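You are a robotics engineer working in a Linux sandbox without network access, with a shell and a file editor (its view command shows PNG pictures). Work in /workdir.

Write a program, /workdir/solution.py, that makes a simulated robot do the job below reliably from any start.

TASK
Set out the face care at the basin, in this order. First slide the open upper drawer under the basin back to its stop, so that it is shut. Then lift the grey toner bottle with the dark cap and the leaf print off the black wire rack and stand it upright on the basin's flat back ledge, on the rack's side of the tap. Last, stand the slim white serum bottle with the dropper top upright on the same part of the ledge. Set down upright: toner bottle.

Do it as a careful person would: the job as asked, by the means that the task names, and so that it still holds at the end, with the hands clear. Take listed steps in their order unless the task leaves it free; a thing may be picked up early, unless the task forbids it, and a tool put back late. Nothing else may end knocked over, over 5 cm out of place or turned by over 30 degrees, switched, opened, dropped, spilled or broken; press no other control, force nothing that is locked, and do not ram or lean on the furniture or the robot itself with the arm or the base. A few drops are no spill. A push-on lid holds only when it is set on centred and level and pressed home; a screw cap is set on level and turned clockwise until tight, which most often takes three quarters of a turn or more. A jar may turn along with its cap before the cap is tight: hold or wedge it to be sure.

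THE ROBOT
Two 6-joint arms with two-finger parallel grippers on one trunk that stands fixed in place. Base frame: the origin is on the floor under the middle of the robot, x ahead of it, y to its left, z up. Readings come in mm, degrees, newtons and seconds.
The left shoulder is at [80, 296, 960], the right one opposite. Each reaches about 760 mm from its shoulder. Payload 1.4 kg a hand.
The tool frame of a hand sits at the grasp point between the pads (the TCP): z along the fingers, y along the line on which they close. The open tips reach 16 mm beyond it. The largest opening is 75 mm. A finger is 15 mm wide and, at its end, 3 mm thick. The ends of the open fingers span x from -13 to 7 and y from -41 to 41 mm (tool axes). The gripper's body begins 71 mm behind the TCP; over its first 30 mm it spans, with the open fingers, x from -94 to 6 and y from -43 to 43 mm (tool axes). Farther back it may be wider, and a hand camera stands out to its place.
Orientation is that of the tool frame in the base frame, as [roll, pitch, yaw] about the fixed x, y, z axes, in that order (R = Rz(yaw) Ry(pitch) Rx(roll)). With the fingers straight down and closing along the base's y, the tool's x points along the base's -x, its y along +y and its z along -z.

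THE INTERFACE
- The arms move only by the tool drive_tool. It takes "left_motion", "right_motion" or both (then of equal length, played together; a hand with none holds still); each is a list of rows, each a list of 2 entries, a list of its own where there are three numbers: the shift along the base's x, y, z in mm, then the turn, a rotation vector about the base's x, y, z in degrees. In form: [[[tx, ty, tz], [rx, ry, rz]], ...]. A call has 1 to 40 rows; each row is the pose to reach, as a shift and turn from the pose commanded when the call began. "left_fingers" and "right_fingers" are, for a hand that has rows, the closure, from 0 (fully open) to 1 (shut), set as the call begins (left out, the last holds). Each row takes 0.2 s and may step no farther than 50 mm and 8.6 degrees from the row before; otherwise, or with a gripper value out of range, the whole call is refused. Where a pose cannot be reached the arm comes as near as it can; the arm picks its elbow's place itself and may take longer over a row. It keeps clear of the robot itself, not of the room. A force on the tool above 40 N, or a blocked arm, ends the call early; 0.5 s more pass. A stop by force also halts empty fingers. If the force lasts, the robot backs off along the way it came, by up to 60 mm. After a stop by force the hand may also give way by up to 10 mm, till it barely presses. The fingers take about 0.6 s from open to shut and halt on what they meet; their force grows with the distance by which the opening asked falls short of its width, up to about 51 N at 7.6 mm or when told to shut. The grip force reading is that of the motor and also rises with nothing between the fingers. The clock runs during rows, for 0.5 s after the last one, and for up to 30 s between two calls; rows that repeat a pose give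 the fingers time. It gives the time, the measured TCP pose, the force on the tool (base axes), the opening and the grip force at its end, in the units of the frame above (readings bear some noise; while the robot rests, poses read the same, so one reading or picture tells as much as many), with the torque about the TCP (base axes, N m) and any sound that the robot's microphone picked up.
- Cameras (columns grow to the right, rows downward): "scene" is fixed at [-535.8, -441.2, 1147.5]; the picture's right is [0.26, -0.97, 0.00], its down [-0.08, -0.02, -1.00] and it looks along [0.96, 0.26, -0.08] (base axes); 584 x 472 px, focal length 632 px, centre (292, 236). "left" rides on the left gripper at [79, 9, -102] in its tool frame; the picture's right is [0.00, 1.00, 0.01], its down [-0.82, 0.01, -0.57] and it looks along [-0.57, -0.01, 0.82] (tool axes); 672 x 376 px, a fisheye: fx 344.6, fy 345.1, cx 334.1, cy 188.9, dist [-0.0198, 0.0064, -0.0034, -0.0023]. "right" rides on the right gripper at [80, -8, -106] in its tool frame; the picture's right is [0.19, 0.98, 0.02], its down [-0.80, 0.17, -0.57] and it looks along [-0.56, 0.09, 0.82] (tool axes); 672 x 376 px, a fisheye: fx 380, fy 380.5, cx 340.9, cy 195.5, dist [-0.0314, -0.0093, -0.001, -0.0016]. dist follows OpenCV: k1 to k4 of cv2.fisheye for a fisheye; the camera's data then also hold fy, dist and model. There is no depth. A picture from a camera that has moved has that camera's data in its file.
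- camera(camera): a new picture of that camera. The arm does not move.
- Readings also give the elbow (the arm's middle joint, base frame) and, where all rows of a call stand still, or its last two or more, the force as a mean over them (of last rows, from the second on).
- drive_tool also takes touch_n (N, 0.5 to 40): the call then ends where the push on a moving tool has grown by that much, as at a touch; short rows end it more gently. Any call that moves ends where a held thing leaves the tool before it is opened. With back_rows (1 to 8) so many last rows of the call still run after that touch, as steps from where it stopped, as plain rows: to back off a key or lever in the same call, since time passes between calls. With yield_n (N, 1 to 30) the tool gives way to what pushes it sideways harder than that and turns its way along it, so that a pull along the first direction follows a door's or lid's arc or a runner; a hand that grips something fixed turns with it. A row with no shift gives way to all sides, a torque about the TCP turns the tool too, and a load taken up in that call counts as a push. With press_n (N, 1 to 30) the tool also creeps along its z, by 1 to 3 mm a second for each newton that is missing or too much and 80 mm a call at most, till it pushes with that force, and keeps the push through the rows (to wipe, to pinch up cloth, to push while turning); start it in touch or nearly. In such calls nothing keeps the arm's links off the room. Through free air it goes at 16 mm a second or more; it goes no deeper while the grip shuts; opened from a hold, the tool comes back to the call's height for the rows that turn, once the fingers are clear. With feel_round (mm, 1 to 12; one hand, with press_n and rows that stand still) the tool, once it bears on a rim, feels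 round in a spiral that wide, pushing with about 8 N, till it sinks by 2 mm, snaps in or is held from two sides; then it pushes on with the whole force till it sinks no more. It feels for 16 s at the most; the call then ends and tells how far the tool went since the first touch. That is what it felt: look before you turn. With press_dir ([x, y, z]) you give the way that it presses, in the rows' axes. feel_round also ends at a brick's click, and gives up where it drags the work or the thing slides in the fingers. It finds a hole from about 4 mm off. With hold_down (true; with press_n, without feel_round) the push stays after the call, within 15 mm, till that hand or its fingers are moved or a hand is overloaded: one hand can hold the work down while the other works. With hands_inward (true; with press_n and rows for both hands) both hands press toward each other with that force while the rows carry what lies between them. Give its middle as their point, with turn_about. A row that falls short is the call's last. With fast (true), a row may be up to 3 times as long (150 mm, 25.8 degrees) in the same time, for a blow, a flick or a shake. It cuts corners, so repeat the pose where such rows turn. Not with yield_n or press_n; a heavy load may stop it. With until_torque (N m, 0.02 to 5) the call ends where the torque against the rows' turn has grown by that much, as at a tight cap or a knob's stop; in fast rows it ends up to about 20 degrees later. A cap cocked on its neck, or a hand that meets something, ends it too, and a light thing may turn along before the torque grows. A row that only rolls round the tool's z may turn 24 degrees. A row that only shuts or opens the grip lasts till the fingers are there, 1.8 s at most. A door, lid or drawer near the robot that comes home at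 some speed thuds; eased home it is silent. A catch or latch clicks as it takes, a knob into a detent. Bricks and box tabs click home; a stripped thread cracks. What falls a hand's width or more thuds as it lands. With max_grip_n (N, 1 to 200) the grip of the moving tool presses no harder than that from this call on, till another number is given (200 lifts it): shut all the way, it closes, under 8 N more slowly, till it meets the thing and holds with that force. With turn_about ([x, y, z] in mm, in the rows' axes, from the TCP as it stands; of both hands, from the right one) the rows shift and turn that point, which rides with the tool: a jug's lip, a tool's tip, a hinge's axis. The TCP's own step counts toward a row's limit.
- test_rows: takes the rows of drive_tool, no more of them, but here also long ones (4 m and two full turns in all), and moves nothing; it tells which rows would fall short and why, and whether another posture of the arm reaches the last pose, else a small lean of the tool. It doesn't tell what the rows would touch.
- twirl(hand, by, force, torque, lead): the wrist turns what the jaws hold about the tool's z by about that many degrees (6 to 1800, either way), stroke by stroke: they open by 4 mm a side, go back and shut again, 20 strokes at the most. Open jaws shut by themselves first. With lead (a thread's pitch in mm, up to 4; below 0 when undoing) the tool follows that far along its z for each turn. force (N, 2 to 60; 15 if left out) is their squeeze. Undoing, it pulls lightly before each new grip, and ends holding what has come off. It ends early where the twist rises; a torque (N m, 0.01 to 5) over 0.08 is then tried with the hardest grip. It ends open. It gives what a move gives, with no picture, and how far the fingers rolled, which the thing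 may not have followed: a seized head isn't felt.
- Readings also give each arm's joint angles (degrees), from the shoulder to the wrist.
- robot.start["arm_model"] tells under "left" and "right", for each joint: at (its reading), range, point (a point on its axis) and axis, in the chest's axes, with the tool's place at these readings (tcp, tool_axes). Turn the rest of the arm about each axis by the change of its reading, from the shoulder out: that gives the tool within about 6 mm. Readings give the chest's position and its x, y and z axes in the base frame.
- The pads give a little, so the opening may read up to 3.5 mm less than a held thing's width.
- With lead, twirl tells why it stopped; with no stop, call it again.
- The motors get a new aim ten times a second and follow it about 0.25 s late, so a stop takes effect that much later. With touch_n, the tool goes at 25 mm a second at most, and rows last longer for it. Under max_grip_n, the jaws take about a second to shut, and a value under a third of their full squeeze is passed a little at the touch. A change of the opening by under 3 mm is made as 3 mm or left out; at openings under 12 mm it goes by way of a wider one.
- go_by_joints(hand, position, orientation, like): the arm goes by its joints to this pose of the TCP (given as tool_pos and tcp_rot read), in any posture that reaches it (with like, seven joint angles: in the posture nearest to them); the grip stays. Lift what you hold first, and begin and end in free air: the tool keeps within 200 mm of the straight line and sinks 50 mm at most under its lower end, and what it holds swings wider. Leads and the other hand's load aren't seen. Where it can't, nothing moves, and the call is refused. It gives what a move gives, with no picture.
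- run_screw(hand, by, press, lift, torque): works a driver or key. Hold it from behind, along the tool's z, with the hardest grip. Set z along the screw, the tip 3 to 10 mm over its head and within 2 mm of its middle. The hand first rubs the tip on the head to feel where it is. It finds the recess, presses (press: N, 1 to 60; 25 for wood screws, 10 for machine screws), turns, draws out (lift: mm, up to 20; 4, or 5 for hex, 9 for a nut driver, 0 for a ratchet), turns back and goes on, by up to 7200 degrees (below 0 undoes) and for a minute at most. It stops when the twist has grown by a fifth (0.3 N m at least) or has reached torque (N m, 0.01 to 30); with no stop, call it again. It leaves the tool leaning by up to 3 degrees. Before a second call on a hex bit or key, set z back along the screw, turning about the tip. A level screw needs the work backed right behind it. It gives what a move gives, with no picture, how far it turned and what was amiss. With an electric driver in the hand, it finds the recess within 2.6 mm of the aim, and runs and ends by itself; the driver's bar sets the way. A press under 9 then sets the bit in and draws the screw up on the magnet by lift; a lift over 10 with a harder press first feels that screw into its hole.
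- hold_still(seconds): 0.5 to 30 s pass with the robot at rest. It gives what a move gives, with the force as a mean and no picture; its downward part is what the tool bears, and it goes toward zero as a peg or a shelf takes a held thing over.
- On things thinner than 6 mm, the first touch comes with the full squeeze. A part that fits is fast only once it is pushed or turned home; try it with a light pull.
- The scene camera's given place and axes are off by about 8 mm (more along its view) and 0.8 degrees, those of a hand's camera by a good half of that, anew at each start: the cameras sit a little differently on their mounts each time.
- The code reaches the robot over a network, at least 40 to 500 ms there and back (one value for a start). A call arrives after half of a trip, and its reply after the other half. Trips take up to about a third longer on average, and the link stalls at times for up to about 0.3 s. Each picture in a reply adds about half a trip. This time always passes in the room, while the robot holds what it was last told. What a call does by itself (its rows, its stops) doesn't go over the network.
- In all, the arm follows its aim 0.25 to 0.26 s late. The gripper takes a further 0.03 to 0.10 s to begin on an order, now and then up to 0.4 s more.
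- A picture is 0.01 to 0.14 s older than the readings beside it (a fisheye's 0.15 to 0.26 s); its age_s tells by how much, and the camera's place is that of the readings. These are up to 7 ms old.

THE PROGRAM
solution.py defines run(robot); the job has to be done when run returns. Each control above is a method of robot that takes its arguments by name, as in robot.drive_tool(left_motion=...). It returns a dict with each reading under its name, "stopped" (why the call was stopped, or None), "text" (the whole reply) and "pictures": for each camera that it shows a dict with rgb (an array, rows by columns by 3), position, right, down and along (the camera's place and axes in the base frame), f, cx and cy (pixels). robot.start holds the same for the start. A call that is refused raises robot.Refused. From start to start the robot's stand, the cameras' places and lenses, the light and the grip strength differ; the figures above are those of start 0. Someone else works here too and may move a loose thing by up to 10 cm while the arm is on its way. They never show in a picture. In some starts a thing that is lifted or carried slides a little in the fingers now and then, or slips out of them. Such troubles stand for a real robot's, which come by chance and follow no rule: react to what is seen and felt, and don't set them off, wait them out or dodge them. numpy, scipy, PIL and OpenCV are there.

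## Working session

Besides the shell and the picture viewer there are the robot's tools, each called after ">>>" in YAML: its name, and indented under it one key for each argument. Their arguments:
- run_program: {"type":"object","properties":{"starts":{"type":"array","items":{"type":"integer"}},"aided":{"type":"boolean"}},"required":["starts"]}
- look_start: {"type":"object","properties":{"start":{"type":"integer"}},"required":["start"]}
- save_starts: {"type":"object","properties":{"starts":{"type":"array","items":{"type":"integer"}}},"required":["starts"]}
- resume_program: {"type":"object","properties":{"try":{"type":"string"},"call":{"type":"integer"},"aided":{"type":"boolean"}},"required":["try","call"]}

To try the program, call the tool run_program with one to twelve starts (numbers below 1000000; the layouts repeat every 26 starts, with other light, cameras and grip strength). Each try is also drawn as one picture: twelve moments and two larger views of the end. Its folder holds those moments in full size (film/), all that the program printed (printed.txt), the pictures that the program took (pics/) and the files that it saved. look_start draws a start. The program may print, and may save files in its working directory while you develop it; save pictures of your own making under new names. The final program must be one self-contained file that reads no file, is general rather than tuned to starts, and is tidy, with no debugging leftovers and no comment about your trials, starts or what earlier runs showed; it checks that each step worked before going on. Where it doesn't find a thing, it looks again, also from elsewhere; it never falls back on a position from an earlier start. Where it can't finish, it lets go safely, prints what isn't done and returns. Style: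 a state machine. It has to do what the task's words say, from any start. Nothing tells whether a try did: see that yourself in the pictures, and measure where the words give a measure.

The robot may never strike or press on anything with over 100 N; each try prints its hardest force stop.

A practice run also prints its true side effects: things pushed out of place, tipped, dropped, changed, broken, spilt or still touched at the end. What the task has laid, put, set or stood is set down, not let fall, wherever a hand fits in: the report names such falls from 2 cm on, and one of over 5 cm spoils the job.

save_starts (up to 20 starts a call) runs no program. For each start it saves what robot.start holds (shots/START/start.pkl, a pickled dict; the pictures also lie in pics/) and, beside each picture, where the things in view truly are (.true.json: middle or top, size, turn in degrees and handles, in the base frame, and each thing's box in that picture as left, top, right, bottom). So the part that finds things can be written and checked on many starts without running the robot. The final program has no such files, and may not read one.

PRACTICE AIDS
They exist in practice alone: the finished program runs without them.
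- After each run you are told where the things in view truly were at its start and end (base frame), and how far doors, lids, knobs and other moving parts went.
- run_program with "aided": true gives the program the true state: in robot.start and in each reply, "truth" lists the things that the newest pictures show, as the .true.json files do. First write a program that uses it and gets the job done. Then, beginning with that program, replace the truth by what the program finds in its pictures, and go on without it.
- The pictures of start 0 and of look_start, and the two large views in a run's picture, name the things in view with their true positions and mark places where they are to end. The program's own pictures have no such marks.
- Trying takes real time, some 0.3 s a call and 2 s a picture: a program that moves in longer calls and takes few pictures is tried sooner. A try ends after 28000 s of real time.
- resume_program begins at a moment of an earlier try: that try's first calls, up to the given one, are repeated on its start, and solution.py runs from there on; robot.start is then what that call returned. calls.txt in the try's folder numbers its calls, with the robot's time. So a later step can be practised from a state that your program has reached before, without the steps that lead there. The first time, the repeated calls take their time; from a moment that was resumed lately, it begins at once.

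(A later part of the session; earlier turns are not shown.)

```bash
cd /workdir/dev && cat parts/p1.py parts/p2.py
```

```text
"""Shut the drawer, then stand the toner and the serum on the basin's back ledge.

A state machine (Job) does the steps and checks each of them. It works in the room frame: the origin
is the middle of the ledge on the rack's side of the tap, x runs right along the wall, y points into
the wall and z up (mm, degrees). Where that frame lies, how far the arms' readings are off, how far
the drawer is out and where the bottles stand is all fitted to the pictures as the work goes on.
"""
from collections import namedtuple

import cv2
import numpy as np
from numpy.linalg import inv, norm
from scipy.spatial.transform import Rotation

X, Y, Z = np.eye(3)


class Setback(Exception):
    """A step did not work out."""


# ------------------------------------------------------------------------------------ geometry

def frame(rotation=np.eye(3), place=np.zeros(3)):
    """Homogeneous poses. Like most of the geometry here, it takes whole arrays of them."""
    pose = np.zeros(np.broadcast_shapes(np.shape(rotation)[:-2], np.shape(place)[:-1]) + (4, 4))
    pose[..., :3, :3], pose[..., :3, 3], pose[..., 3, 3] = rotation, place, 1
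    return pose


def vector(*parts):
    return np.stack(np.broadcast_arrays(*parts), -1).astype(float)


def shift(x=0, y=0, z=0):
    return frame(place=vector(x, y, z))


def turn(axis, degrees):
    j, k = {"x": (1, 2), "y": (2, 0), "z": (0, 1)}[axis]
    cos, sin = np.cos(np.radians(degrees)), np.sin(np.radians(degrees))
    pose = shift(np.zeros(np.shape(degrees)))
    pose[..., j, j], pose[..., j, k], pose[..., k, j], pose[..., k, k] = cos, -sin, sin, cos
    return pose


def nudge(twist):
    """The pose made of a shift and a rotation vector."""
    return frame(Rotation.from_rotvec(twist[..., 3:], degrees=True).as_matrix(), twist[..., :3])


def twist_of(pose):
    return np.r_[pose[:3, 3], Rotation.from_matrix(pose[:3, :3]).as_rotvec(degrees=True)]


def aim(place, heading, pitch, roll=0):
    """A tool pose whose fingers point along heading and down by pitch; unrolled, the camera hangs below."""
    return frame(place=place) @ turn("z", heading) @ turn("y", 90 + pitch) @ turn("z", roll)


def into(pose, points):
    return (points - pose[..., None, :3, 3]) @ pose[..., :3, :3]


def out_of(pose, points):
    return points @ pose[..., :3, :3].swapaxes(-1, -2) + pose[..., None, :3, 3]


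def unit(v):
    return v / (norm(v, axis=-1, keepdims=True) + 1e-9)


def angle(y, x):
    return np.degrees(np.arctan2(y, x))


def grid(*axes):
    return [a.ravel() for a in np.meshgrid(*axes, indexing="ij")]


def between(a, b, step):
    """Poses on the straight way from a to b, at most step mm and a third as many degrees apart."""
    twist = twist_of(inv(a) @ b)
    count = int(max(norm(twist[:3]), 3 * norm(twist[3:])) / step) + 1
    return a @ nudge(np.outer(np.arange(1, count + 1) / count, twist))


def segment(a, b, width=0, light=(0, 0, 0), step=8):
    """Samples of an edge: place, direction, the lighter side of a step, the width of a dark line."""
    a, b = np.array(a, float), np.array(b, float)
    count = max(2, int(norm(b - a) / step))
    places = a + np.outer((np.arange(count) + .5) / count, b - a)
    return np.c_[places, np.tile(np.r_[unit(b - a), light, width], (count, 1))]


def gaps(balls, solids):
    """Distances of balls (x, y, z, r) from upright solids (x0, x1, y0, y1, z0, z1, rounding)."""
    balls, solids = np.float32(balls)[..., None, :], np.float32(solids)

    def beyond(i):
        return np.maximum(solids[:, 2 * i] - balls[..., i], balls[..., i] - solids[:, 2 * i + 1])

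    def corner(a, b):
        return np.where((a > 0) & (b > 0), np.sqrt(a * a + b * b), np.maximum(a, b))

    return corner(corner(beyond(0), beyond(1)) - solids[:, 6], beyond(2)) - balls[..., 3]


def hits(origins, ways, solids):
    """How far each ray goes, in lengths of its way, till it meets each solid's box."""
    ends = (np.float32(solids[:, :6]).reshape(-1, 3, 2).T - np.float32(origins)[..., None, :, None]) \
        / np.float32(ways + 1e-9)[..., None, :, None]
    near, far = ends.min(-3).max(-2), ends.max(-3).min(-2)
    return np.where((near < far) & (near > 0), near, np.inf)


def carried(pose, balls):
    places = out_of(pose, balls[..., :3])
    return np.concatenate([places, np.broadcast_to(balls[..., 3:], places.shape[:-1] + (1,))], -1)


# ----------------------------------------------------------------------------------- the robot

SIDES = {"right": 1, "left": -1}
FULL_GAP = 75
JOINT_LOW = np.array([-148, -88, 24, -88, 2, -118])
JOINT_HIGH = np.array([173, 118, 175, 88, 178, 118])
JOINT_FRICTION = np.array([.22, .55, .48, .5, .33, .29])
TRUNK = np.array([(-60, 175, -415, 415, 830, 893, 0), (0, 0, 0, 0, 0, 830, 90),
                  (-25, -25, 0, 0, 890, 1700, 40)])
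LINK_BALLS = (np.array([(0, 0, 0, 55), (0, 0, 70, 45), (0, 0, 135, 42), (0, 0, 200, 42)]),
              np.array([(0, 0, 0, 50), (-60, 0, 70, 35), (-60, 0, 130, 35), (-60, 0, 190, 35)]),
              np.array([(0, 0, 0, 38), (-58, 0, 74, 36)]),
              np.array([(-44, 0, -160, 36), (-44, 0, -110, 32), (-70, 22, -78, 26), (-70, -22, -78, 26),
                        (-14, 24, -76, 24), (-14, -24, -76, 24), (20, 0, -120, 10), (50, 0, -120, 10)]))


def links(joints, side):
    """Upper arm, forearm, wrist and tool in the base frame."""
    q = np.moveaxis(joints, -1, 0)
    upper = shift(60, -300 * side, 960) @ turn("z", side * q[0]) @ shift(20) @ turn("y", q[1])
    fore = upper @ shift(z=264) @ turn("y", q[2])
    wrist = fore @ shift(-60, 0, 245) @ turn("y", q[3])
    tool = wrist @ shift(z=74) @ turn("x", side * (q[4] - 90)) @ turn("z", side * q[5]) @ shift(44, 0, 166.3)
    return upper, fore, wrist, tool


def joints_for(tool, side):
    """Inverse kinematics. A pose that is out of reach gives joints beyond their range."""
    x, y, z = np.moveaxis((tool @ (-44, 0, -166.3, 1))[..., :3] - (60, -300 * side, 960), -1, 0)
    swing = angle(y, x)
    r = turn("z", -swing) @ tool
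    lean = angle(r[..., 0, 2], r[..., 2, 2]) % 360
    out, up = np.hypot(x, y) - 20 - 74 * np.sin(np.radians(lean)), z - 74 * np.cos(np.radians(lean))
    upper, fore = 264, np.hypot(245, 60)
    cos = (out ** 2 + up ** 2 - upper ** 2 - fore ** 2) / (2 * upper * fore)
    bend = np.arccos(np.clip(cos, -1, 1))
    shoulder = angle(out, up) - angle(fore * np.sin(bend), upper + fore * np.cos(bend))
    elbow = np.degrees(bend) + angle(60, 245) - 50 * np.maximum(cos - 1, 0)
    splay = angle(-r[..., 1, 2], np.hypot(r[..., 1, 0], r[..., 1, 1]))
    return vector(side * swing, shoulder, elbow, lean - shoulder - elbow, 90 + side * splay,
                  side * angle(r[..., 1, 0], r[..., 1, 1]))


def joint_room(joints):
    return np.minimum(joints - JOINT_LOW, JOINT_HIGH - joints).min(-1)


def finger_balls(gap):
    one = np.array([(4, 1.5, 14, 2), (-6, 1.5, 14, 2), (4, 2.3, 7, 2.5), (-10, 2, 7, 2), (4, 2.8, 0, 3),
                    (-16, 2, 0, 2), (3, 3.5, -8, 3.7), (-22, 3, -8, 2.5), (3, 4.7, -16, 4.8),
                    (-28, 3.5, -16, 3), (2, 6.3, -26, 6.4), (-36, 5, -26, 4), (1, 8.4, -38, 8.5),
                    (-46, 7, -38, 6), (-2, 12, -54, 12), (-56, 10, -54, 10)])
    one[:, 1] += gap / 2
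    return np.vstack([one, one * (1, -1, 1, 1)])


def finger_edges(gap):
    """The fingers' outline as the hand's camera sees it, in the tool frame."""
    parts = [segment((10.4, 16 - gap / 2, -64.9), (10.4, 30 - gap / 2, -64.9), light=Z, step=2)]
    for side in (1, -1):
        for a, b, light in (((-11.4, -.1, 8), (-53.5, 2.5, -40), -Y), ((7.1, 3.9, 10), (7.2, 7, -8), Y),
                            ((7.9, 10.5, -20), (9.3, 19.8, -46), Y), ((7.1, 2.1, 15.7), (7.1, 3.3, 15.7), Z)):
            a, b, light = np.array([a + Y * gap / 2, b + Y * gap / 2, light]) * (1, side, 1)
            parts.append(segment(a, b, light=light, step=2))
    return np.vstack(parts)


def finger_shapes(gap):
    one = np.array([(-5, 0, 15), (5, 3, 15), (6, 10, -12), (7, 25, -48), (7, 26, -72), (-70, 0, -72)]) + Y * gap / 2
    return one, one * (1, -1, 1), np.array([(7, -60, -62), (7, 45, -62), (7, 45, -100), (7, -60, -100)])


# ------------------------------------------------------------------ the furniture and the bottles

WALL, SIDE_WALL = 68.5, -548.8
BASIN_HEIGHT, LEDGE = 850, (80, 45)
RACK_FLOOR, RACK_RAIL = 164, 190.5
LIP_LEFT, LIP_RIGHT, LIP_FRONT, LIP_BACK, LIP_LOW, LIP_HIGH = -310, -9.2, -383.5, -340.5, -100.8, -85.1
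FLOORS = ((48, 180, -10, 56, RACK_FLOOR), (-430, 92, -45, 56, 0), (45, 92, -360, -45, 0))
FURNITURE = np.array([
    (-2000, 2000, WALL, 500, -900, 1500, 0),       # wall
    (-1000, SIDE_WALL, -1500, 100, -900, 1500, 0),  # side wall
    (-1000, -320, -1500, -500, -900, 1500, 0),     # door
    (-550, 215, 35, 200, 338, 800, 0),             # sill
    (-550, 215, 5, 200, 420, 800, 0),              # plants on the sill
    (-448, 102, -45, 100, -70, 0, 0),              # ledge
    (45, 102, -372, 0, -70, 0, 0),                 # right rim
    (-448, -280, -372, 0, -70, 0, 0),              # left rim
    (-448, 102, -372, -320, -70, 0, 0),            # front rim
    (-448, 102, -372, 0, -70, -20, 0),             # bowl
    (-445, 92, -345, 100, -900, -60, 0),           # vanity
    (-445, 92, -385, 100, -900, -300, 0),          # lower drawer
    (-175, -175, 2, 2, 0, 155, 26),                # tap
    (-190, -175, -110, 0, 45, 150, 20),            # spout and lever
    (33, 192, -26, -21, 160, RACK_RAIL, 0),        # rack's front
    (33, 39, -26, 70, 160, RACK_RAIL, 0),          # rack's left end
    (187, 192, -26, 70, 160, RACK_RAIL, 0),        # rack's right end
    (33, 192, -26, 70, 160, RACK_FLOOR, 0),        # rack's floor
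    (243, 243, -40, -40, -200, 1200, 30),          # vine
    (130, 900, -380, 100, -900, -110, 0),          # trolley
    (470, 900, -170, 100, -900, 100, 0),           # cistern
])


SURFACES = np.array([                              # large boxes and their colours
    (-2000, 2000, WALL, 500, -900, 1500, 140, 140, 140),
    (-1000, SIDE_WALL, -600, 100, -900, 1500, 140, 140, 140),
    (-1000, -480, -1200, -600, -900, 1500, 130, 90, 55),
    (-448, 102, -372, 100, -70, 0, 165, 165, 165),
    (-445, 92, -400, 100, -900, -70, 50, 53, 60),
    (-600, 1200, -2000, 100, -1000, -850, 45, 45, 45),
    (130, 950, -500, 100, -900, -150, 100, 100, 100),
])


def furniture_edges():
    parts = [segment((a, WALL, z), (b, WALL, z), 2)
             for a, b, z in ((-540, 1100, 54.8), (230, 1100, 354.5), (120, 420, -245.1))]
    parts += [segment((x, WALL, a), (x, WALL, b), 2) for x, a, b in
              ((-196.3, 65, 325), (404.1, 65, 345), (1004, 65, 345), (103.5, 5, 50), (-496.3, 0, 50),
               (SIDE_WALL, 0, 330))]
    parts += [segment((SIDE_WALL, a, z), (SIDE_WALL, -330, z), 2) for a, z in ((55, 54.8), (20, 354.5))]
    parts.append(segment((SIDE_WALL, -231.5, 65), (SIDE_WALL, -231.5, 345), 2))
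    for z, width in ((187.7, 5), (163.1, 4)):
        parts.append(segment((48, -23.4, z), (177, -23.4, z), width))
        parts += [segment((x, -11, z), (x, 50, z), width) for x in (35.8, 189.4)]
    parts += [segment((x, -22.8, 170), (x, -22.8, 183), 3.5) for x in 47.1 + 11.85 * np.arange(12)]
    parts += [segment((-447.7, -340, -.4), (-447.7, 40, -.4), light=X - Z),
              segment((-423, 64.3, -.4), (72, 64.3, -.4), light=-Y - Z),
              segment((97.8, -340, -70), (97.8, 40, -70), light=Z - X / 10),
              segment((-423, -367.9, -70), (72, -367.9, -70), light=Z + Y / 10)]
    return np.vstack(parts)


FURNITURE_EDGES = furniture_edges()


def drawer_edges(opening):
    """The outline of the drawer's white handle."""
    edges = np.vstack([
        segment((LIP_LEFT, LIP_FRONT, LIP_LOW), (LIP_RIGHT, LIP_FRONT, LIP_LOW), light=Z + Y / 10),
        segment((LIP_LEFT, LIP_BACK, LIP_HIGH), (LIP_RIGHT, LIP_BACK, LIP_HIGH), light=-Y - Z),
        segment((LIP_LEFT, LIP_FRONT, LIP_HIGH), (LIP_LEFT, LIP_BACK, LIP_HIGH), light=X, step=3),
        segment((LIP_RIGHT, LIP_FRONT, LIP_HIGH), (LIP_RIGHT, LIP_BACK, LIP_HIGH), light=-X, step=3)])
    edges[:, 1] -= opening
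    return edges


def drawer_solids(opening):
    return np.array([(LIP_LEFT, LIP_RIGHT, LIP_FRONT - opening, 0, LIP_LOW, LIP_HIGH, 0),
                     (-445, 92, -357 - opening, 0, -400, LIP_HIGH, 0)])


# A profile's rows hold height and radius, as shares of the whole, and the colour from there up.
# neck is the row at which the part to be gripped begins.
Kind = namedtuple("Kind", "radius height neck profile")
BLACK, COAL, SLATE, TILE = (25, 25, 25), (50, 50, 50), (45, 55, 66), (105, 105, 105)
GREY, WHITE, BLUE, PINK = (150, 150, 156), (195, 195, 195), (152, 168, 186), (190, 152, 152)
LOST_IN_SHADOW = (COAL, SLATE)
LIKE = .45
BOTTLES = {
    "toner": Kind(20.1, 119, 4, np.array([(0, 1, *GREY), (.69, 1, *GREY), (.75, .94, *GREY), (.79, .8, *GREY),
                                          (.825, .51, *COAL), (1, .51, *TILE)])),
    "serum": Kind(13.1, 122, 2, np.array([(0, 1, *WHITE), (.54, 1, *WHITE), (.607, .63, *BLACK), (.756, .63, *GREY),
                                          (.757, .38, *GREY), (.95, .42, *GREY), (1, .2, *TILE)])),
    "micellar water": Kind(21.7, 167, 4, np.array([(0, 1, *SLATE), (.39, 1, *BLUE), (.77, 1, *BLUE), (.83, .86, *BLUE),
                                                   (.87, .57, *GREY), (1, .57, *TILE)])),
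    "shampoo": Kind(14.6, 66, 3, np.array([(0, 1, *PINK), (.66, 1, *PINK), (.78, .82, *PINK), (.85, .56, *WHITE),
                                           (1, .56, *TILE)])),
}


def tone(rgb):
    """Brightness and two hue components, on a scale where the strength of the light drops out."""
    return np.log(np.float32(rgb) + 25) @ np.float32([(1 / 3, 1.5, -1), (1 / 3, 0, 2), (1 / 3, -1.5, -1)])


def bottle_edges(kind, pose, radius, height, eye):
    """A bottle's outline, and the rims of its dark cap, as seen from eye."""
    x, y, z = into(pose, eye)[0]
    toward, parts = np.arctan2(y, x), []
    for (z0, r0, *colour), (z1, r1, *_) in zip(kind.profile, kind.profile[1:]):
        dark = tuple(colour) in (BLACK, COAL)
        count = 10 if dark else int(np.sqrt(3 * (z1 - z0) * kind.height))
        z0, z1, r0, r1 = z0 * height, z1 * height, r0 * radius, r1 * radius
        slope, share = (r1 - r0) / (z1 - z0), (np.arange(count)[:, None] + 1.5) / (count + 2)
        grazing = np.arccos(np.clip((r0 + slope * (z - z0)) / np.hypot(x, y), -1, 1))
        for way in (toward - grazing, toward + grazing):
            out = vector(np.cos(way), np.sin(way), 0)
            places = out * (r0 + share * (r1 - r0)) + Z * (z0 + share * (z1 - z0))
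            if tuple(colour) not in LOST_IN_SHADOW:
                parts.append((places, unit(Z + slope * out), out if dark else -out))
        if dark:
            for level, back, light in ((z0, False, -Z), (z1, z > z1, Z)):
                way = toward + np.pi * back + np.linspace(-.7, .7, 7)
                out = vector(np.cos(way), np.sin(way), 0)
                parts.append((out * r0 + Z * level, np.cross(Z, out), light))
    places, along, light = np.hstack([np.broadcast_arrays(*part) for part in parts])
    return np.c_[out_of(pose, places), along @ pose[:3, :3].T, light @ pose[:3, :3].T, np.zeros(len(places))]


def bottle_contrasts(kind, span):
    """Pairs of points, span mm to either side of a bottle's borders, with the change of tone between them.

    A row holds the level as a share of the height, both points' offsets from there (x points at the
    viewer) and the direction of the change.
    """
    rows = []
    for (z0, r0, *colour), (z1, r1, *above) in zip(kind.profile, kind.profile[1:]):
        r0, r1, rise = r0 * kind.radius, r1 * kind.radius, (z1 - z0) * kind.height
        for z, r in np.linspace((z0, r0), (z1, r1), int(np.sqrt(2 * rise)) + 2)[1:-1]:
            if z * kind.height > RACK_RAIL - RACK_FLOOR and tuple(colour) not in LOST_IN_SHADOW:
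                for side in (Y, -Y):
                    out = span * unit(side * rise + Z * (r0 - r1))
                    rows.append(np.r_[z, side * r - out, side * r + out, unit(tone(TILE) - tone(colour))])
        for way in np.linspace(-.8, .8, 8) if above != colour else ():
            rim = vector(np.cos(way), np.sin(way), 0) * r1
            over = rim * Y + Z * .7 * rim[0] if z1 == 1 else rim
            rows.append(np.r_[z1, rim - span * Z, over + span * Z, unit(tone(above) - tone(colour))])
    return np.array(rows)


def bottle_solids(kind, foot, radius, height):
    x, y, z = foot
    return np.array([(x, x, y, y, z + a[0] * height, z + b[0] * height, radius * (a[1] + b[1]) / 2)
                     for a, b in zip(kind.profile, kind.profile[1:])])


# -------------------------------------------------------------------------------------- seeing

class View:
    """One picture, with the means to compare a model to it."""

    def __init__(self, picture):
        self.picture, self.f = picture, picture["f"]
        u, _, v = np.linalg.svd(np.transpose([picture[k] for k in ("right", "down", "along")]))
        self.given = frame(u @ v, picture["position"])
        self.pose = None
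        rgb = np.float32(picture["rgb"])
        self.grey = np.log(rgb.mean(2) + 12)
        self.tones = tone(cv2.GaussianBlur(rgb, (0, 0), 1))
        self.free = np.pad(np.ones(np.subtract(self.grey.shape, 8), np.uint8), 4)
        self.distances, self.maps = None, {}

    def pixel(self, points):
        p, (x, y, z) = self.picture, np.moveaxis(points, -1, 0)
        if "dist" in p:
            r = np.sqrt(x * x + y * y) + 1e-6
            theta, k = np.arctan2(r, z), p["dist"]
            t = np.minimum(theta, 1.25) ** 2
            scale = theta * (1 + t * (k[0] + t * (k[1] + t * (k[2] + t * k[3])))) / r
        else:
            scale = 1 / np.maximum(z, .01)
        return np.stack([p["cx"] + self.f * scale * x, p["cy"] + p.get("fy", self.f) * scale * y], -1)

    def cells(self, uv):
        rows, columns = self.grey.shape
        return np.clip(uv[..., 1] + .5, 0, rows - 1).astype(int), np.clip(uv[..., 0] + .5, 0, columns - 1).astype(int)

    def shows(self, points):
        return self.free[self.cells(self.pixel(points))]

    def hide_shape(self, corners):
        outline = np.linspace(corners, np.roll(corners, -1, 0), 8, axis=1).reshape(-1, 3)
        outline = [self.pixel(outline).round().astype(np.int32)]
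        cv2.fillPoly(self.free, outline, 0)
        cv2.polylines(self.free, outline, True, 0, 20)

    def hide_balls(self, balls):
        for ball in balls[balls[:, 2] > balls[:, 3]]:
            cv2.circle(self.free, self.pixel(ball[:3]).astype(int).tolist(), int(self.f * ball[3] / norm(ball[:3])), 0, -1)

    def nearness(self, reach):
        """Maps of how near a dark line (12 directions) or a step (24 directions) is, less what chance gives."""
        if self.distances is None:
            rows, columns = np.mgrid[-8:9, -8:9]
            lines, steps = [], []
            for way in np.arange(12) * np.pi / 12:
                across, along = columns * np.cos(way) + rows * np.sin(way), rows * np.cos(way) - columns * np.sin(way)
                kernels = [np.exp(-(across - offset) ** 2 / .72 - along ** 2 / 18) for offset in (-5, -2, 0, 2, 5)]
                a, b, c, d, e = (cv2.filter2D(self.grey, -1, np.float32(k / k.sum())) for k in kernels)
                lines.append(np.maximum(np.minimum(b, d), np.minimum(a, e) - .25) - c)
                steps.append(d - b)
            lines, steps = np.array(lines), np.concatenate([steps, np.negative(steps)])
            peak = cv2.dilate(steps.max(0), np.ones((3, 3)))
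            found = np.concatenate([lines > np.maximum(.03, .7 * lines.max(0)), steps > np.maximum(.1, .92 * peak)])
            self.distances = np.array([cv2.distanceTransform(1 - f * self.free, cv2.DIST_L2, 3) for f in found])
        if reach not in self.maps:
            near = np.maximum(0, 1 - self.distances / reach)
            self.maps[reach] = np.float16([(n - cv2.blur(n, (4 * reach + 21,) * 2)) * self.free for n in near])
        return self.maps[reach]

    def score(self, edges, poses, reach):
        """How well the edges lie on the picture's for each of the camera poses."""
        places, along, light = np.split(np.float32(edges[:, :9]), 3, 1)
        maps, scores = self.nearness(reach), []
        for batch in np.array_split(np.float32(poses), len(poses) // 500 + 1):
            rays = places - batch[:, None, :3, 3]
            uv = self.pixel(rays @ batch[:, :3, :3])
            du, dv = np.moveaxis(self.pixel((rays + along) @ batch[:, :3, :3]) - uv, -1, 0)
            flipped = np.einsum("pek,ek->pe", rays, np.cross(along, light)) < 0
            way = np.rint(np.arctan2(du, -dv) * 12 / np.pi).astype(int)
            layer = np.where(edges[:, 9] > 0, way % 12, 12 + (way + 12 * flipped) % 24)
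            broadside = np.sqrt((du * du + dv * dv) * np.einsum("pek,pek->pe", rays, rays)) / self.f
            scores.append((maps[(layer, *self.cells(uv))] * np.minimum(broadside, 1)).sum(1))
        return np.concatenate(scores)

    def match(self, edges, pose, reach):
        """Looks across each edge sample. Gives where it is found, its normal and a weight (0 if unseen)."""
        places, along, light, width = np.split(edges, (3, 6, 9), 1)
        rays = places - pose[:3, 3]
        scale = self.f / norm(rays, axis=1, keepdims=True)
        uv = self.pixel(into(pose, places))
        tangent = self.pixel(into(pose, places + along)) - uv
        usable = self.free[self.cells(uv)] * (norm(tangent / scale, axis=1) > .25)
        tangent = unit(tangent)
        normal = tangent[:, ::-1] * (-1, 1)
        offsets, half = np.arange(-reach, reach + .1, .5), width * scale / 2

        def profile(extra):
            at = uv[:, None] + (offsets + extra)[..., None] * normal[:, None]
            return np.mean([cv2.remap(self.grey, np.float32(at + k * tangent[:, None]), None, cv2.INTER_LINEAR,
                                      borderMode=cv2.BORDER_REPLICATE) for k in (-3, -1.5, 0, 1.5, 3)], 0)

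        inner = np.maximum(half - 1.2, 0)
        a, b, c, d = profile(-half - 1.5), profile(-inner), profile(inner), profile(half + 1.5)
        line = np.minimum((a - b + d - c) / 2, 2 * np.minimum(a - b, d - c))
        step = (np.exp(d) - np.exp(a)) / (2 * np.exp(d).mean(1, keepdims=True))
        response = np.where(width > 0, line, step * np.sign((rays * np.cross(along, light)).sum(1, keepdims=True)))
        peaks = (response[:, 1:-1] >= response[:, :-2]) & (response[:, 1:-1] > response[:, 2:])
        merit = peaks * (response * np.exp(-.5 * (offsets / reach) ** 2))[:, 1:-1]
        best = merit.argmax(1) + 1
        before, peak, after = (response[np.arange(len(best)), best + k] for k in (-1, 0, 1))
        offset = offsets[best] + np.clip((before - after) / np.minimum(before - 2 * peak + after, -1e-9), -1, 1) / 4
        return uv + offset[:, None] * normal, normal, usable * (merit.max(1) > .025) * np.clip(10 * peak, 0, 1)

    def resemblance(self, stands):
        """Correlation of the picture with a rough drawing of the room, for each pose of the robot in it."""
        across, down = grid(np.linspace(-1, 1, 13) * 320 / self.f, np.linspace(-1, 1, 9) * 200 / self.f)
        ways = vector(across, down, 1)
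        ways = ways[self.shows(ways) & np.isinf(hits(self.given[:3, 3], ways @ self.given[:3, :3].T, TRUNK)).all(-1) > 0]
        poses = stands @ self.given
        met = hits(poses[:, None, :3, 3], ways @ poses[:, :3, :3].swapaxes(1, 2), SURFACES).argmin(-1)
        seen, drawn = cv2.blur(self.tones, (25, 25))[self.cells(self.pixel(ways))], tone(SURFACES[:, 6:])[met]
        seen, drawn = (unit((t - t.mean(-2, keepdims=True)).reshape(-1, seen.size)) for t in (seen, drawn))
        return drawn @ seen[0]

    def likeness(self, kind, poses, height, span):
        """How much (-1 to 1) each pose looks like that bottle, and the share of it that is in view."""
        level, inner, outer, change = np.split(bottle_contrasts(kind, span), (1, 4, 7), 1)
        x, y, _ = np.moveaxis(into(poses, self.pose[:3, 3])[..., 0, :], -1, 0)
        facing = np.float32(inv(self.pose) @ poses @ turn("z", angle(y, x)))
        inner, outer = (self.cells(self.pixel(out_of(facing, np.float32(np.multiply.outer(height, level * Z) + offset))))
                        for offset in (inner, outer))
        seen = self.free[inner] * self.free[outer]
        agreement = np.tanh(((self.tones[outer] - self.tones[inner]) * change).sum(-1) / .25)
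        return (agreement * seen).sum(-1) / (seen.sum(-1) + 1), seen.mean(-1)


class Belief:
    """A joint Gaussian estimate of named groups of unknowns."""

    def __init__(self):
        self.mean, self.cov, self.slots = np.zeros(0), np.zeros((0, 0)), {}
        self.random = np.random.default_rng(0)

    def __getitem__(self, name):
        return self.mean[self.slots[name]]

    def assume(self, name, mean, sigma):
        if name not in self.slots:
            self.slots[name] = len(self.mean) + np.arange(len(sigma))
            self.mean, self.cov = np.pad(self.mean, (0, len(sigma))), np.pad(self.cov, (0, len(sigma)))
        self.loosen(name, sigma, keep=0)
        self.mean[self.slots[name]] = mean

    def loosen(self, name, sigma, keep=1.):
        i = self.slots[name]
        self.mean[i] *= keep
        self.cov[i] *= keep
        self.cov[:, i] *= keep
        self.cov[i, i] += np.square(sigma)

    def slopes(self, function, names):
        """The function's value and its derivatives by the named unknowns."""
        value = function()
        slopes = np.zeros((len(value), len(self.mean)))
        for i in np.concatenate([self.slots[name] for name in names]):
            self.mean[i] += .01
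            slopes[:, i] = (function() - value) / .01
            self.mean[i] -= .01
        return value, slopes

    def align(self, view, camera, edges, names):
        """Moves the estimate, within its uncertainty, to where the edges roughly lie on the picture's."""
        pose = camera()
        _, slopes = self.slopes(lambda: twist_of(inv(pose) @ camera()), names)
        root = np.linalg.cholesky(slopes @ self.cov @ slopes.T + 1e-6 * np.eye(6))
        wide = norm(root[3:]) > 1
        best = np.zeros((1, 6))
        for spread, reach in zip((1, .5, .25, .12, .06), (12, 12, 6, 6, 3) if wide else (6, 3, 3)):
            tries = self.random.choice(best, 2000 if wide else 600)
            tries = np.vstack([best, tries + spread * self.random.normal(size=tries.shape)])
            merit = view.score(edges, pose @ nudge(tries @ root.T), reach) - .3 * (tries ** 2).sum(1)
            best = tries[np.argsort(-merit)[:20]]
        self.mean += self.cov @ slopes.T @ np.linalg.solve(root.T, best[0])

    def absorb(self, view, camera, edges, names, least):
        """Fits camera() and edges() to the picture. Keeps the fit if at least so many samples agree."""
        prior, certainty = self.mean.copy(), inv(self.cov)
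        self.align(view, camera, edges()[::2], names)
        for reach in (5, 3, 2, 2):
            found, normal, weight = view.match(edges(), camera(), reach)
            miss, slopes = self.slopes(
                lambda: ((view.pixel(into(camera(), edges()[:, :3])) - found) * normal).sum(1), names)
            for _ in range(5):
                trust = .5 * weight / (1 + (miss / (.4 * reach)) ** 2) ** 2
                sharpness = certainty + slopes.T @ (slopes * trust[:, None])
                change = -np.linalg.solve(sharpness, slopes.T @ (trust * miss) + certainty @ (self.mean - prior))
                self.mean += change
                miss += slopes @ change
        agreeing = int(((weight > 0) & (np.abs(miss) < 1)).sum())
        if agreeing < least:
            self.mean = prior
            return 0
        self.cov = inv(sharpness)
        return agreeing
```

```bash
cd /workdir/dev && cat parts/p3.py
```

```text
# ------------------------------------------------------------------------ the arms and the room

class Arm:
    """Moves one arm along true joint angles, making up for its offsets, backlash and friction."""

    def __init__(self, world, name):
        self.world, self.belief, self.name, self.side = world, world.belief, name, SIDES[name]
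        self.sent = self.reading()
        self.home = joints_for(self.sent, self.side)
        self.way, self.sag, self.friction = np.zeros(6), np.zeros(6), JOINT_FRICTION
        self.window = View(world.robot.start["pictures"][name])
        self.bracket = inv(self.sent) @ self.window.given
        self.sightings = 0
        self.unknowns = [(name, part) for part in ("offset", "play", "backlash", "tool", "camera")]
        self.belief.assume((name, "offset"), 0, [1, 2, 2, 2, 2, 2])
        self.belief.assume((name, "play"), 0, [.15] * 6)
        self.belief.assume((name, "backlash"), [.15, .06, .04, .05, .08, .1], [.06] * 6)
        self.belief.assume((name, "tool"), 0, [1, 1, 1, .3, .3, .3])
        self.belief.assume((name, "camera"), 0, [3, 3, 6, .5, .5, .5])
        self.hide_fingers(self.window)

    def feel(self, what):
        return np.array(self.world.readings[f"{self.name}_{what}"])

    @property
    def gap(self):
        return float(self.feel("finger_gap"))

    def reading(self):
        return frame(Rotation.from_euler("xyz", self.feel("tcp_rot"), degrees=True).as_matrix(), self.feel("tool_pos"))

    def error(self):
        offset, play, backlash = (self.belief[name] for name in self.unknowns[:3])
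        return offset + play - backlash * self.way

    def joints(self):
        return joints_for(self.reading(), self.side) + self.error()

    def hand(self):
        """The tool's true pose in the room."""
        return inv(self.world.room()) @ links(self.joints(), self.side)[3] @ nudge(self.belief[self.name, "tool"])

    def mount(self):
        """The camera's true pose in the tool frame."""
        return inv(nudge(self.belief[self.name, "tool"])) @ self.bracket @ nudge(self.belief[self.name, "camera"])

    def solve(self, poses):
        return joints_for(self.world.room() @ poses @ inv(nudge(self.belief[self.name, "tool"])), self.side)

    def balls(self, joints, gap):
        """Links, camera and fingers as balls in the base frame."""
        frames = links(joints, self.side)
        camera = carried(self.mount(), np.array([(0, 0, -13, 19)]))
        shapes = LINK_BALLS[:3] + (np.vstack([LINK_BALLS[3], camera, finger_balls(gap)]),)
        return np.concatenate([carried(pose, shape) for pose, shape in zip(frames, shapes)], -2)

    def hide_fingers(self, view):
        for shape in finger_shapes(self.gap):
            view.hide_shape(into(self.mount(), shape))

    def picture(self):
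        """A new view. The first ones also tell, by the fingers, how the camera sits on the hand."""
        view = View(self.world.robot.camera(camera=self.name)["pictures"][self.name])
        if self.sightings < 2 and self.gap > 50:
            edges = finger_edges(self.gap)
            self.sightings += self.belief.absorb(view, self.mount, lambda: edges, self.unknowns[3:], 50) > 0
        self.hide_fingers(view)
        return view

    def send(self, poses, gap=None, **options):
        rows = np.concatenate([between(a, b, 24) for a, b in zip([self.sent, *poses], poses)])
        if gap is not None:
            options[self.name + "_fingers"] = float(np.clip(1 - gap / FULL_GAP, 0, 1))
        for first in range(0, len(rows), 40):
            batch = rows[first:first + 40]
            turns = Rotation.from_matrix(batch[:, :3, :3] @ self.sent[:3, :3].T).as_rotvec(degrees=True)
            options[self.name + "_motion"] = np.stack([batch[:, :3, 3] - self.sent[:3, 3], turns], 1).tolist()
            self.world.readings = self.world.robot.drive_tool(**options)
            self.sent = batch[-1]
            if self.world.readings["stopped"]:
                self.sent, self.sag = self.reading(), np.zeros(6)
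                raise Setback(f"the {self.name} arm was stopped: {self.world.readings['stopped']}")

    def set_gap(self, gap, **options):
        self.send([self.sent] * 4, gap, **options)

    def follow(self, path, gap=None, learn=True):
        """Leads each joint by its friction. What it then still lacks is taken as a load for the next move."""
        at, order, orders = self.joints(), joints_for(self.sent, self.side), []
        driven = np.zeros(6, bool)
        for goal in path:
            going = np.abs(goal - at) > .05
            self.way, at = np.where(going, np.sign(goal - at), self.way), np.where(going, goal, at)
            order = np.where(going, goal - self.error() + self.sag + self.way * self.friction, order)
            orders.append(order)
            driven |= going
        self.send(links(np.array(orders), self.side)[3], gap)
        if learn:
            lack = driven * (at - self.joints())
            friction = np.clip(self.friction + .3 * lack * self.way, JOINT_FRICTION / 2, JOINT_FRICTION * 1.5)
            self.sag = self.sag + lack - self.way * (friction - self.friction)
            self.friction = friction

    def glide(self, *poses, step=8, **options):
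        """Moves the hand through the poses in straight lines."""
        path = self.solve(np.concatenate([between(a, b, step) for a, b in zip([self.hand(), *poses], poses)]))
        if joint_room(path).min() < -10:
            raise Setback("the way is out of reach")
        self.follow(path, **options)

    def settle(self, pose, tolerance=1.2):
        for _ in range(4):
            miss = twist_of(inv(pose) @ self.hand())
            if max(norm(miss[:3]), norm(miss[3:])) < tolerance:
                break
            self.glide(pose, step=5)


class World:
    """All that is known of the room and the robot."""

    def __init__(self, robot):
        self.robot, self.readings, self.belief = robot, robot.start, Belief()
        self.random = self.belief.random
        self.arms = [Arm(self, name) for name in SIDES]
        self.belief.assume("scene", 0, [7, 7, 12, .7, .7, .7])
        self.opening = None
        self.floors = {}
        self.looked = {arm: arm.home for arm in self.arms}

    def room(self):
        """The room frame in the base frame."""
        *place, yaw = self.belief["room"]
        return shift(*place) @ turn("z", yaw)

    def bottle(self, name):
        """Foot, radius and height of a standing bottle."""
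        x, y, radius, height = self.belief[name]
        return vector(x, y, self.floors[name]), radius, height

    def other(self, arm):
        return self.arms[arm is self.arms[0]]

    def fixtures(self):
        return np.vstack([FURNITURE, drawer_solids(self.opening or 0)])

    def things(self, but=None):
        """The bottles as solids; while none is known, all the space over the rack."""
        if not self.floors:
            return np.array([(33, 192, -26, 70, RACK_FLOOR, 340, 0)])
        return np.vstack([np.zeros((0, 7))] + [bottle_solids(BOTTLES[name], *self.bottle(name))
                                               for name in self.floors if name != but])

    def body(self, arm):
        """The trunk and the other arm as solids in the base frame."""
        other = self.other(arm)
        x, y, z, r = other.balls(other.joints(), other.gap).T
        return np.vstack([TRUNK, vector(x, x, y, y, z - r, z + r, r)[(r > 8) | (np.arange(len(r)) % 8 == 3)]])

    def clearances(self, arm, joints, gap, solids):
        """For each of the arm's balls, its distance from the solids and from the rest of the robot."""
        if len(joints) > 500:
            return np.concatenate([self.clearances(arm, part, gap, solids) for part in np.array_split(joints, 4)])
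        balls = arm.balls(joints, gap)[..., 2:, :]
        shoulder = (60, 60, -300 * arm.side, -300 * arm.side, 890, 980, 50)
        return np.minimum(gaps(carried(inv(self.room()), balls), solids).min(-1, initial=999),
                          gaps(balls, np.vstack([self.body(arm), shoulder])).min(-1))

    def scene_picture(self):
        view = View(self.robot.camera(camera="scene")["pictures"]["scene"])
        for arm in self.arms:
            view.hide_balls(carried(inv(view.given), arm.balls(arm.joints(), arm.gap)))
        return view

    def guess_room(self, views):
        """Tries all stands from which the rack can be reached, and assumes the one that suits the views.

        All views tell by their large surfaces; the first one also tells by its edges.
        """
        view = views[0]
        x, y, heading = self.random.uniform((-450, -1150, -10), (900, -350, 220), (200000, 3)).T
        stands = shift(x, y, -BASIN_HEIGHT) @ turn("z", heading)
        shoulders = out_of(stands, np.array([(60, 300, 960), (60, -300, 960)]))
        stands = stands[(norm(shoulders - (60, 0, 200), axis=-1).min(1) < 850) & (shoulders[..., 1].max(1) < -150)]
        merit = view.score(FURNITURE_EDGES[::5], stands @ view.given, 16)
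        best = np.argsort(-merit)[:3000]
        for kept, spread, reach in ((400, 1, 12), (200, .6, 12), (100, .5, 6), (50, .3, 6), (10, .2, 3)):
            merit = merit[best] + 20 * sum(each.resemblance(stands[best]) for each in views)
            twists = spread * self.random.normal(size=(12000, 6)) * (20, 20, 12, .7, .7, 3)
            twists[::12000 // kept] = 0
            stands = nudge(twists) @ np.repeat(stands[best[np.argsort(-merit)[:kept]]], 12000 // kept, 0)
            oddness = (stands[:, :2, 2] ** 2).sum(1) / .014 ** 2 + (stands[:, 2, 3] + BASIN_HEIGHT) ** 2 / 20 ** 2
            merit = view.score(FURNITURE_EDGES[::3], stands @ view.given, reach) - .5 * oddness
            best = merit.reshape(kept, -1).argmax(1) + np.arange(kept) * (12000 // kept)
        room = inv(stands[merit.argmax()])
        self.belief.assume("room", [*room[:3, 3], angle(room[1, 0], room[0, 0])], [30, 30, 20, 3])

    def study(self, view, arm=None, least=25):
        """Fits the furniture and the known bottles to a view; tells how many edge samples agree."""
        def camera():
            return arm.hand() @ arm.mount() if arm else inv(self.room()) @ view.given @ nudge(self.belief["scene"])

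        def outline():
            parts = [FURNITURE_EDGES]
            for name in names:
                foot, radius, height = self.bottle(name)
                parts.append(bottle_edges(BOTTLES[name], shift(*foot), radius, height, eye))
            return np.vstack(parts)

        names = list(self.floors) if arm else []
        if arm:
            other = self.other(arm)
            view.hide_balls(carried(inv(self.room() @ camera()), other.balls(other.joints(), other.gap)))
            keep = .95 * np.exp(-norm(arm.joints() - self.looked[arm]) / 60)
            self.belief.loosen((arm.name, "play"), np.array([.12, .2, .2, .25, .15, .15]) * np.sqrt(1 - keep ** 2), keep)
            self.belief.loosen("room", [.3, .3, .3, .03])
            self.looked[arm] = arm.joints()
        for name in names:
            self.belief.loosen(name, [.5, .5, .05, .2])
        eye = camera()[:3, 3]
        places = outline()[:, :3]
        rays = places[:, None] + unit(eye - places)[:, None] * np.arange(10, 130, 10)[:, None]
        bare = gaps(np.insert(rays, 3, 0, -1), self.things()).min((1, 2), initial=0) > -2
        agreeing = self.belief.absorb(view, camera, lambda: outline()[bare],
                                      ["room", *(arm.unknowns if arm else ["scene"]), *names], least)
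        view.pose = camera()
        return agreeing

    def drawer_opening(self, view):
        """How far the drawer is out, or None if the view doesn't show its handle."""
        openings = np.arange(-6., 290)
        merit = view.score(drawer_edges(0), shift(y=openings) @ view.pose, 3)
        return openings[merit.argmax()] if merit.max() > 15 else None

    def likeness(self, name, feet, height, views, span=2):
        values, shares = np.swapaxes([view.likeness(BOTTLES[name], frame(place=feet), height, span) for view in views], 0, 1)
        return (values * shares ** 2).sum(0) / np.maximum((shares ** 2).sum(0), .6 * len(views))

    def locate(self, name, views):
        """Searches all flat places for the standing bottle, and keeps it if it is there."""
        kind = BOTTLES[name]
        feet = np.vstack([vector(*grid(np.arange(x0, x1, 3), np.arange(y0, y1, 5), [z])) for x0, x1, y0, y1, z in FLOORS])
        heights = np.full(len(feet), kind.height)
        merit = self.likeness(name, feet, heights, views, 4)
        for spread, span in ((3, 3), (1.5, 2), (.7, 1.5)):
            picks = self.random.choice(np.argsort(-merit)[:25], 2000)
            change = spread * self.random.normal(size=(2000, 3))
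            feet, heights = feet[picks] + change * (1, 1, 0), heights[picks] + change[:, 2]
            merit = self.likeness(name, feet, heights, views, span) - 8 * (heights / kind.height - 1) ** 2
        self.floors.pop(name, None)
        if merit.max() > LIKE:
            x, y, self.floors[name] = feet[merit.argmax()]
            self.belief.assume(name, [x, y, kind.radius, heights[merit.argmax()]], [2, 4, .6, 2.5])
        return merit.max()
```

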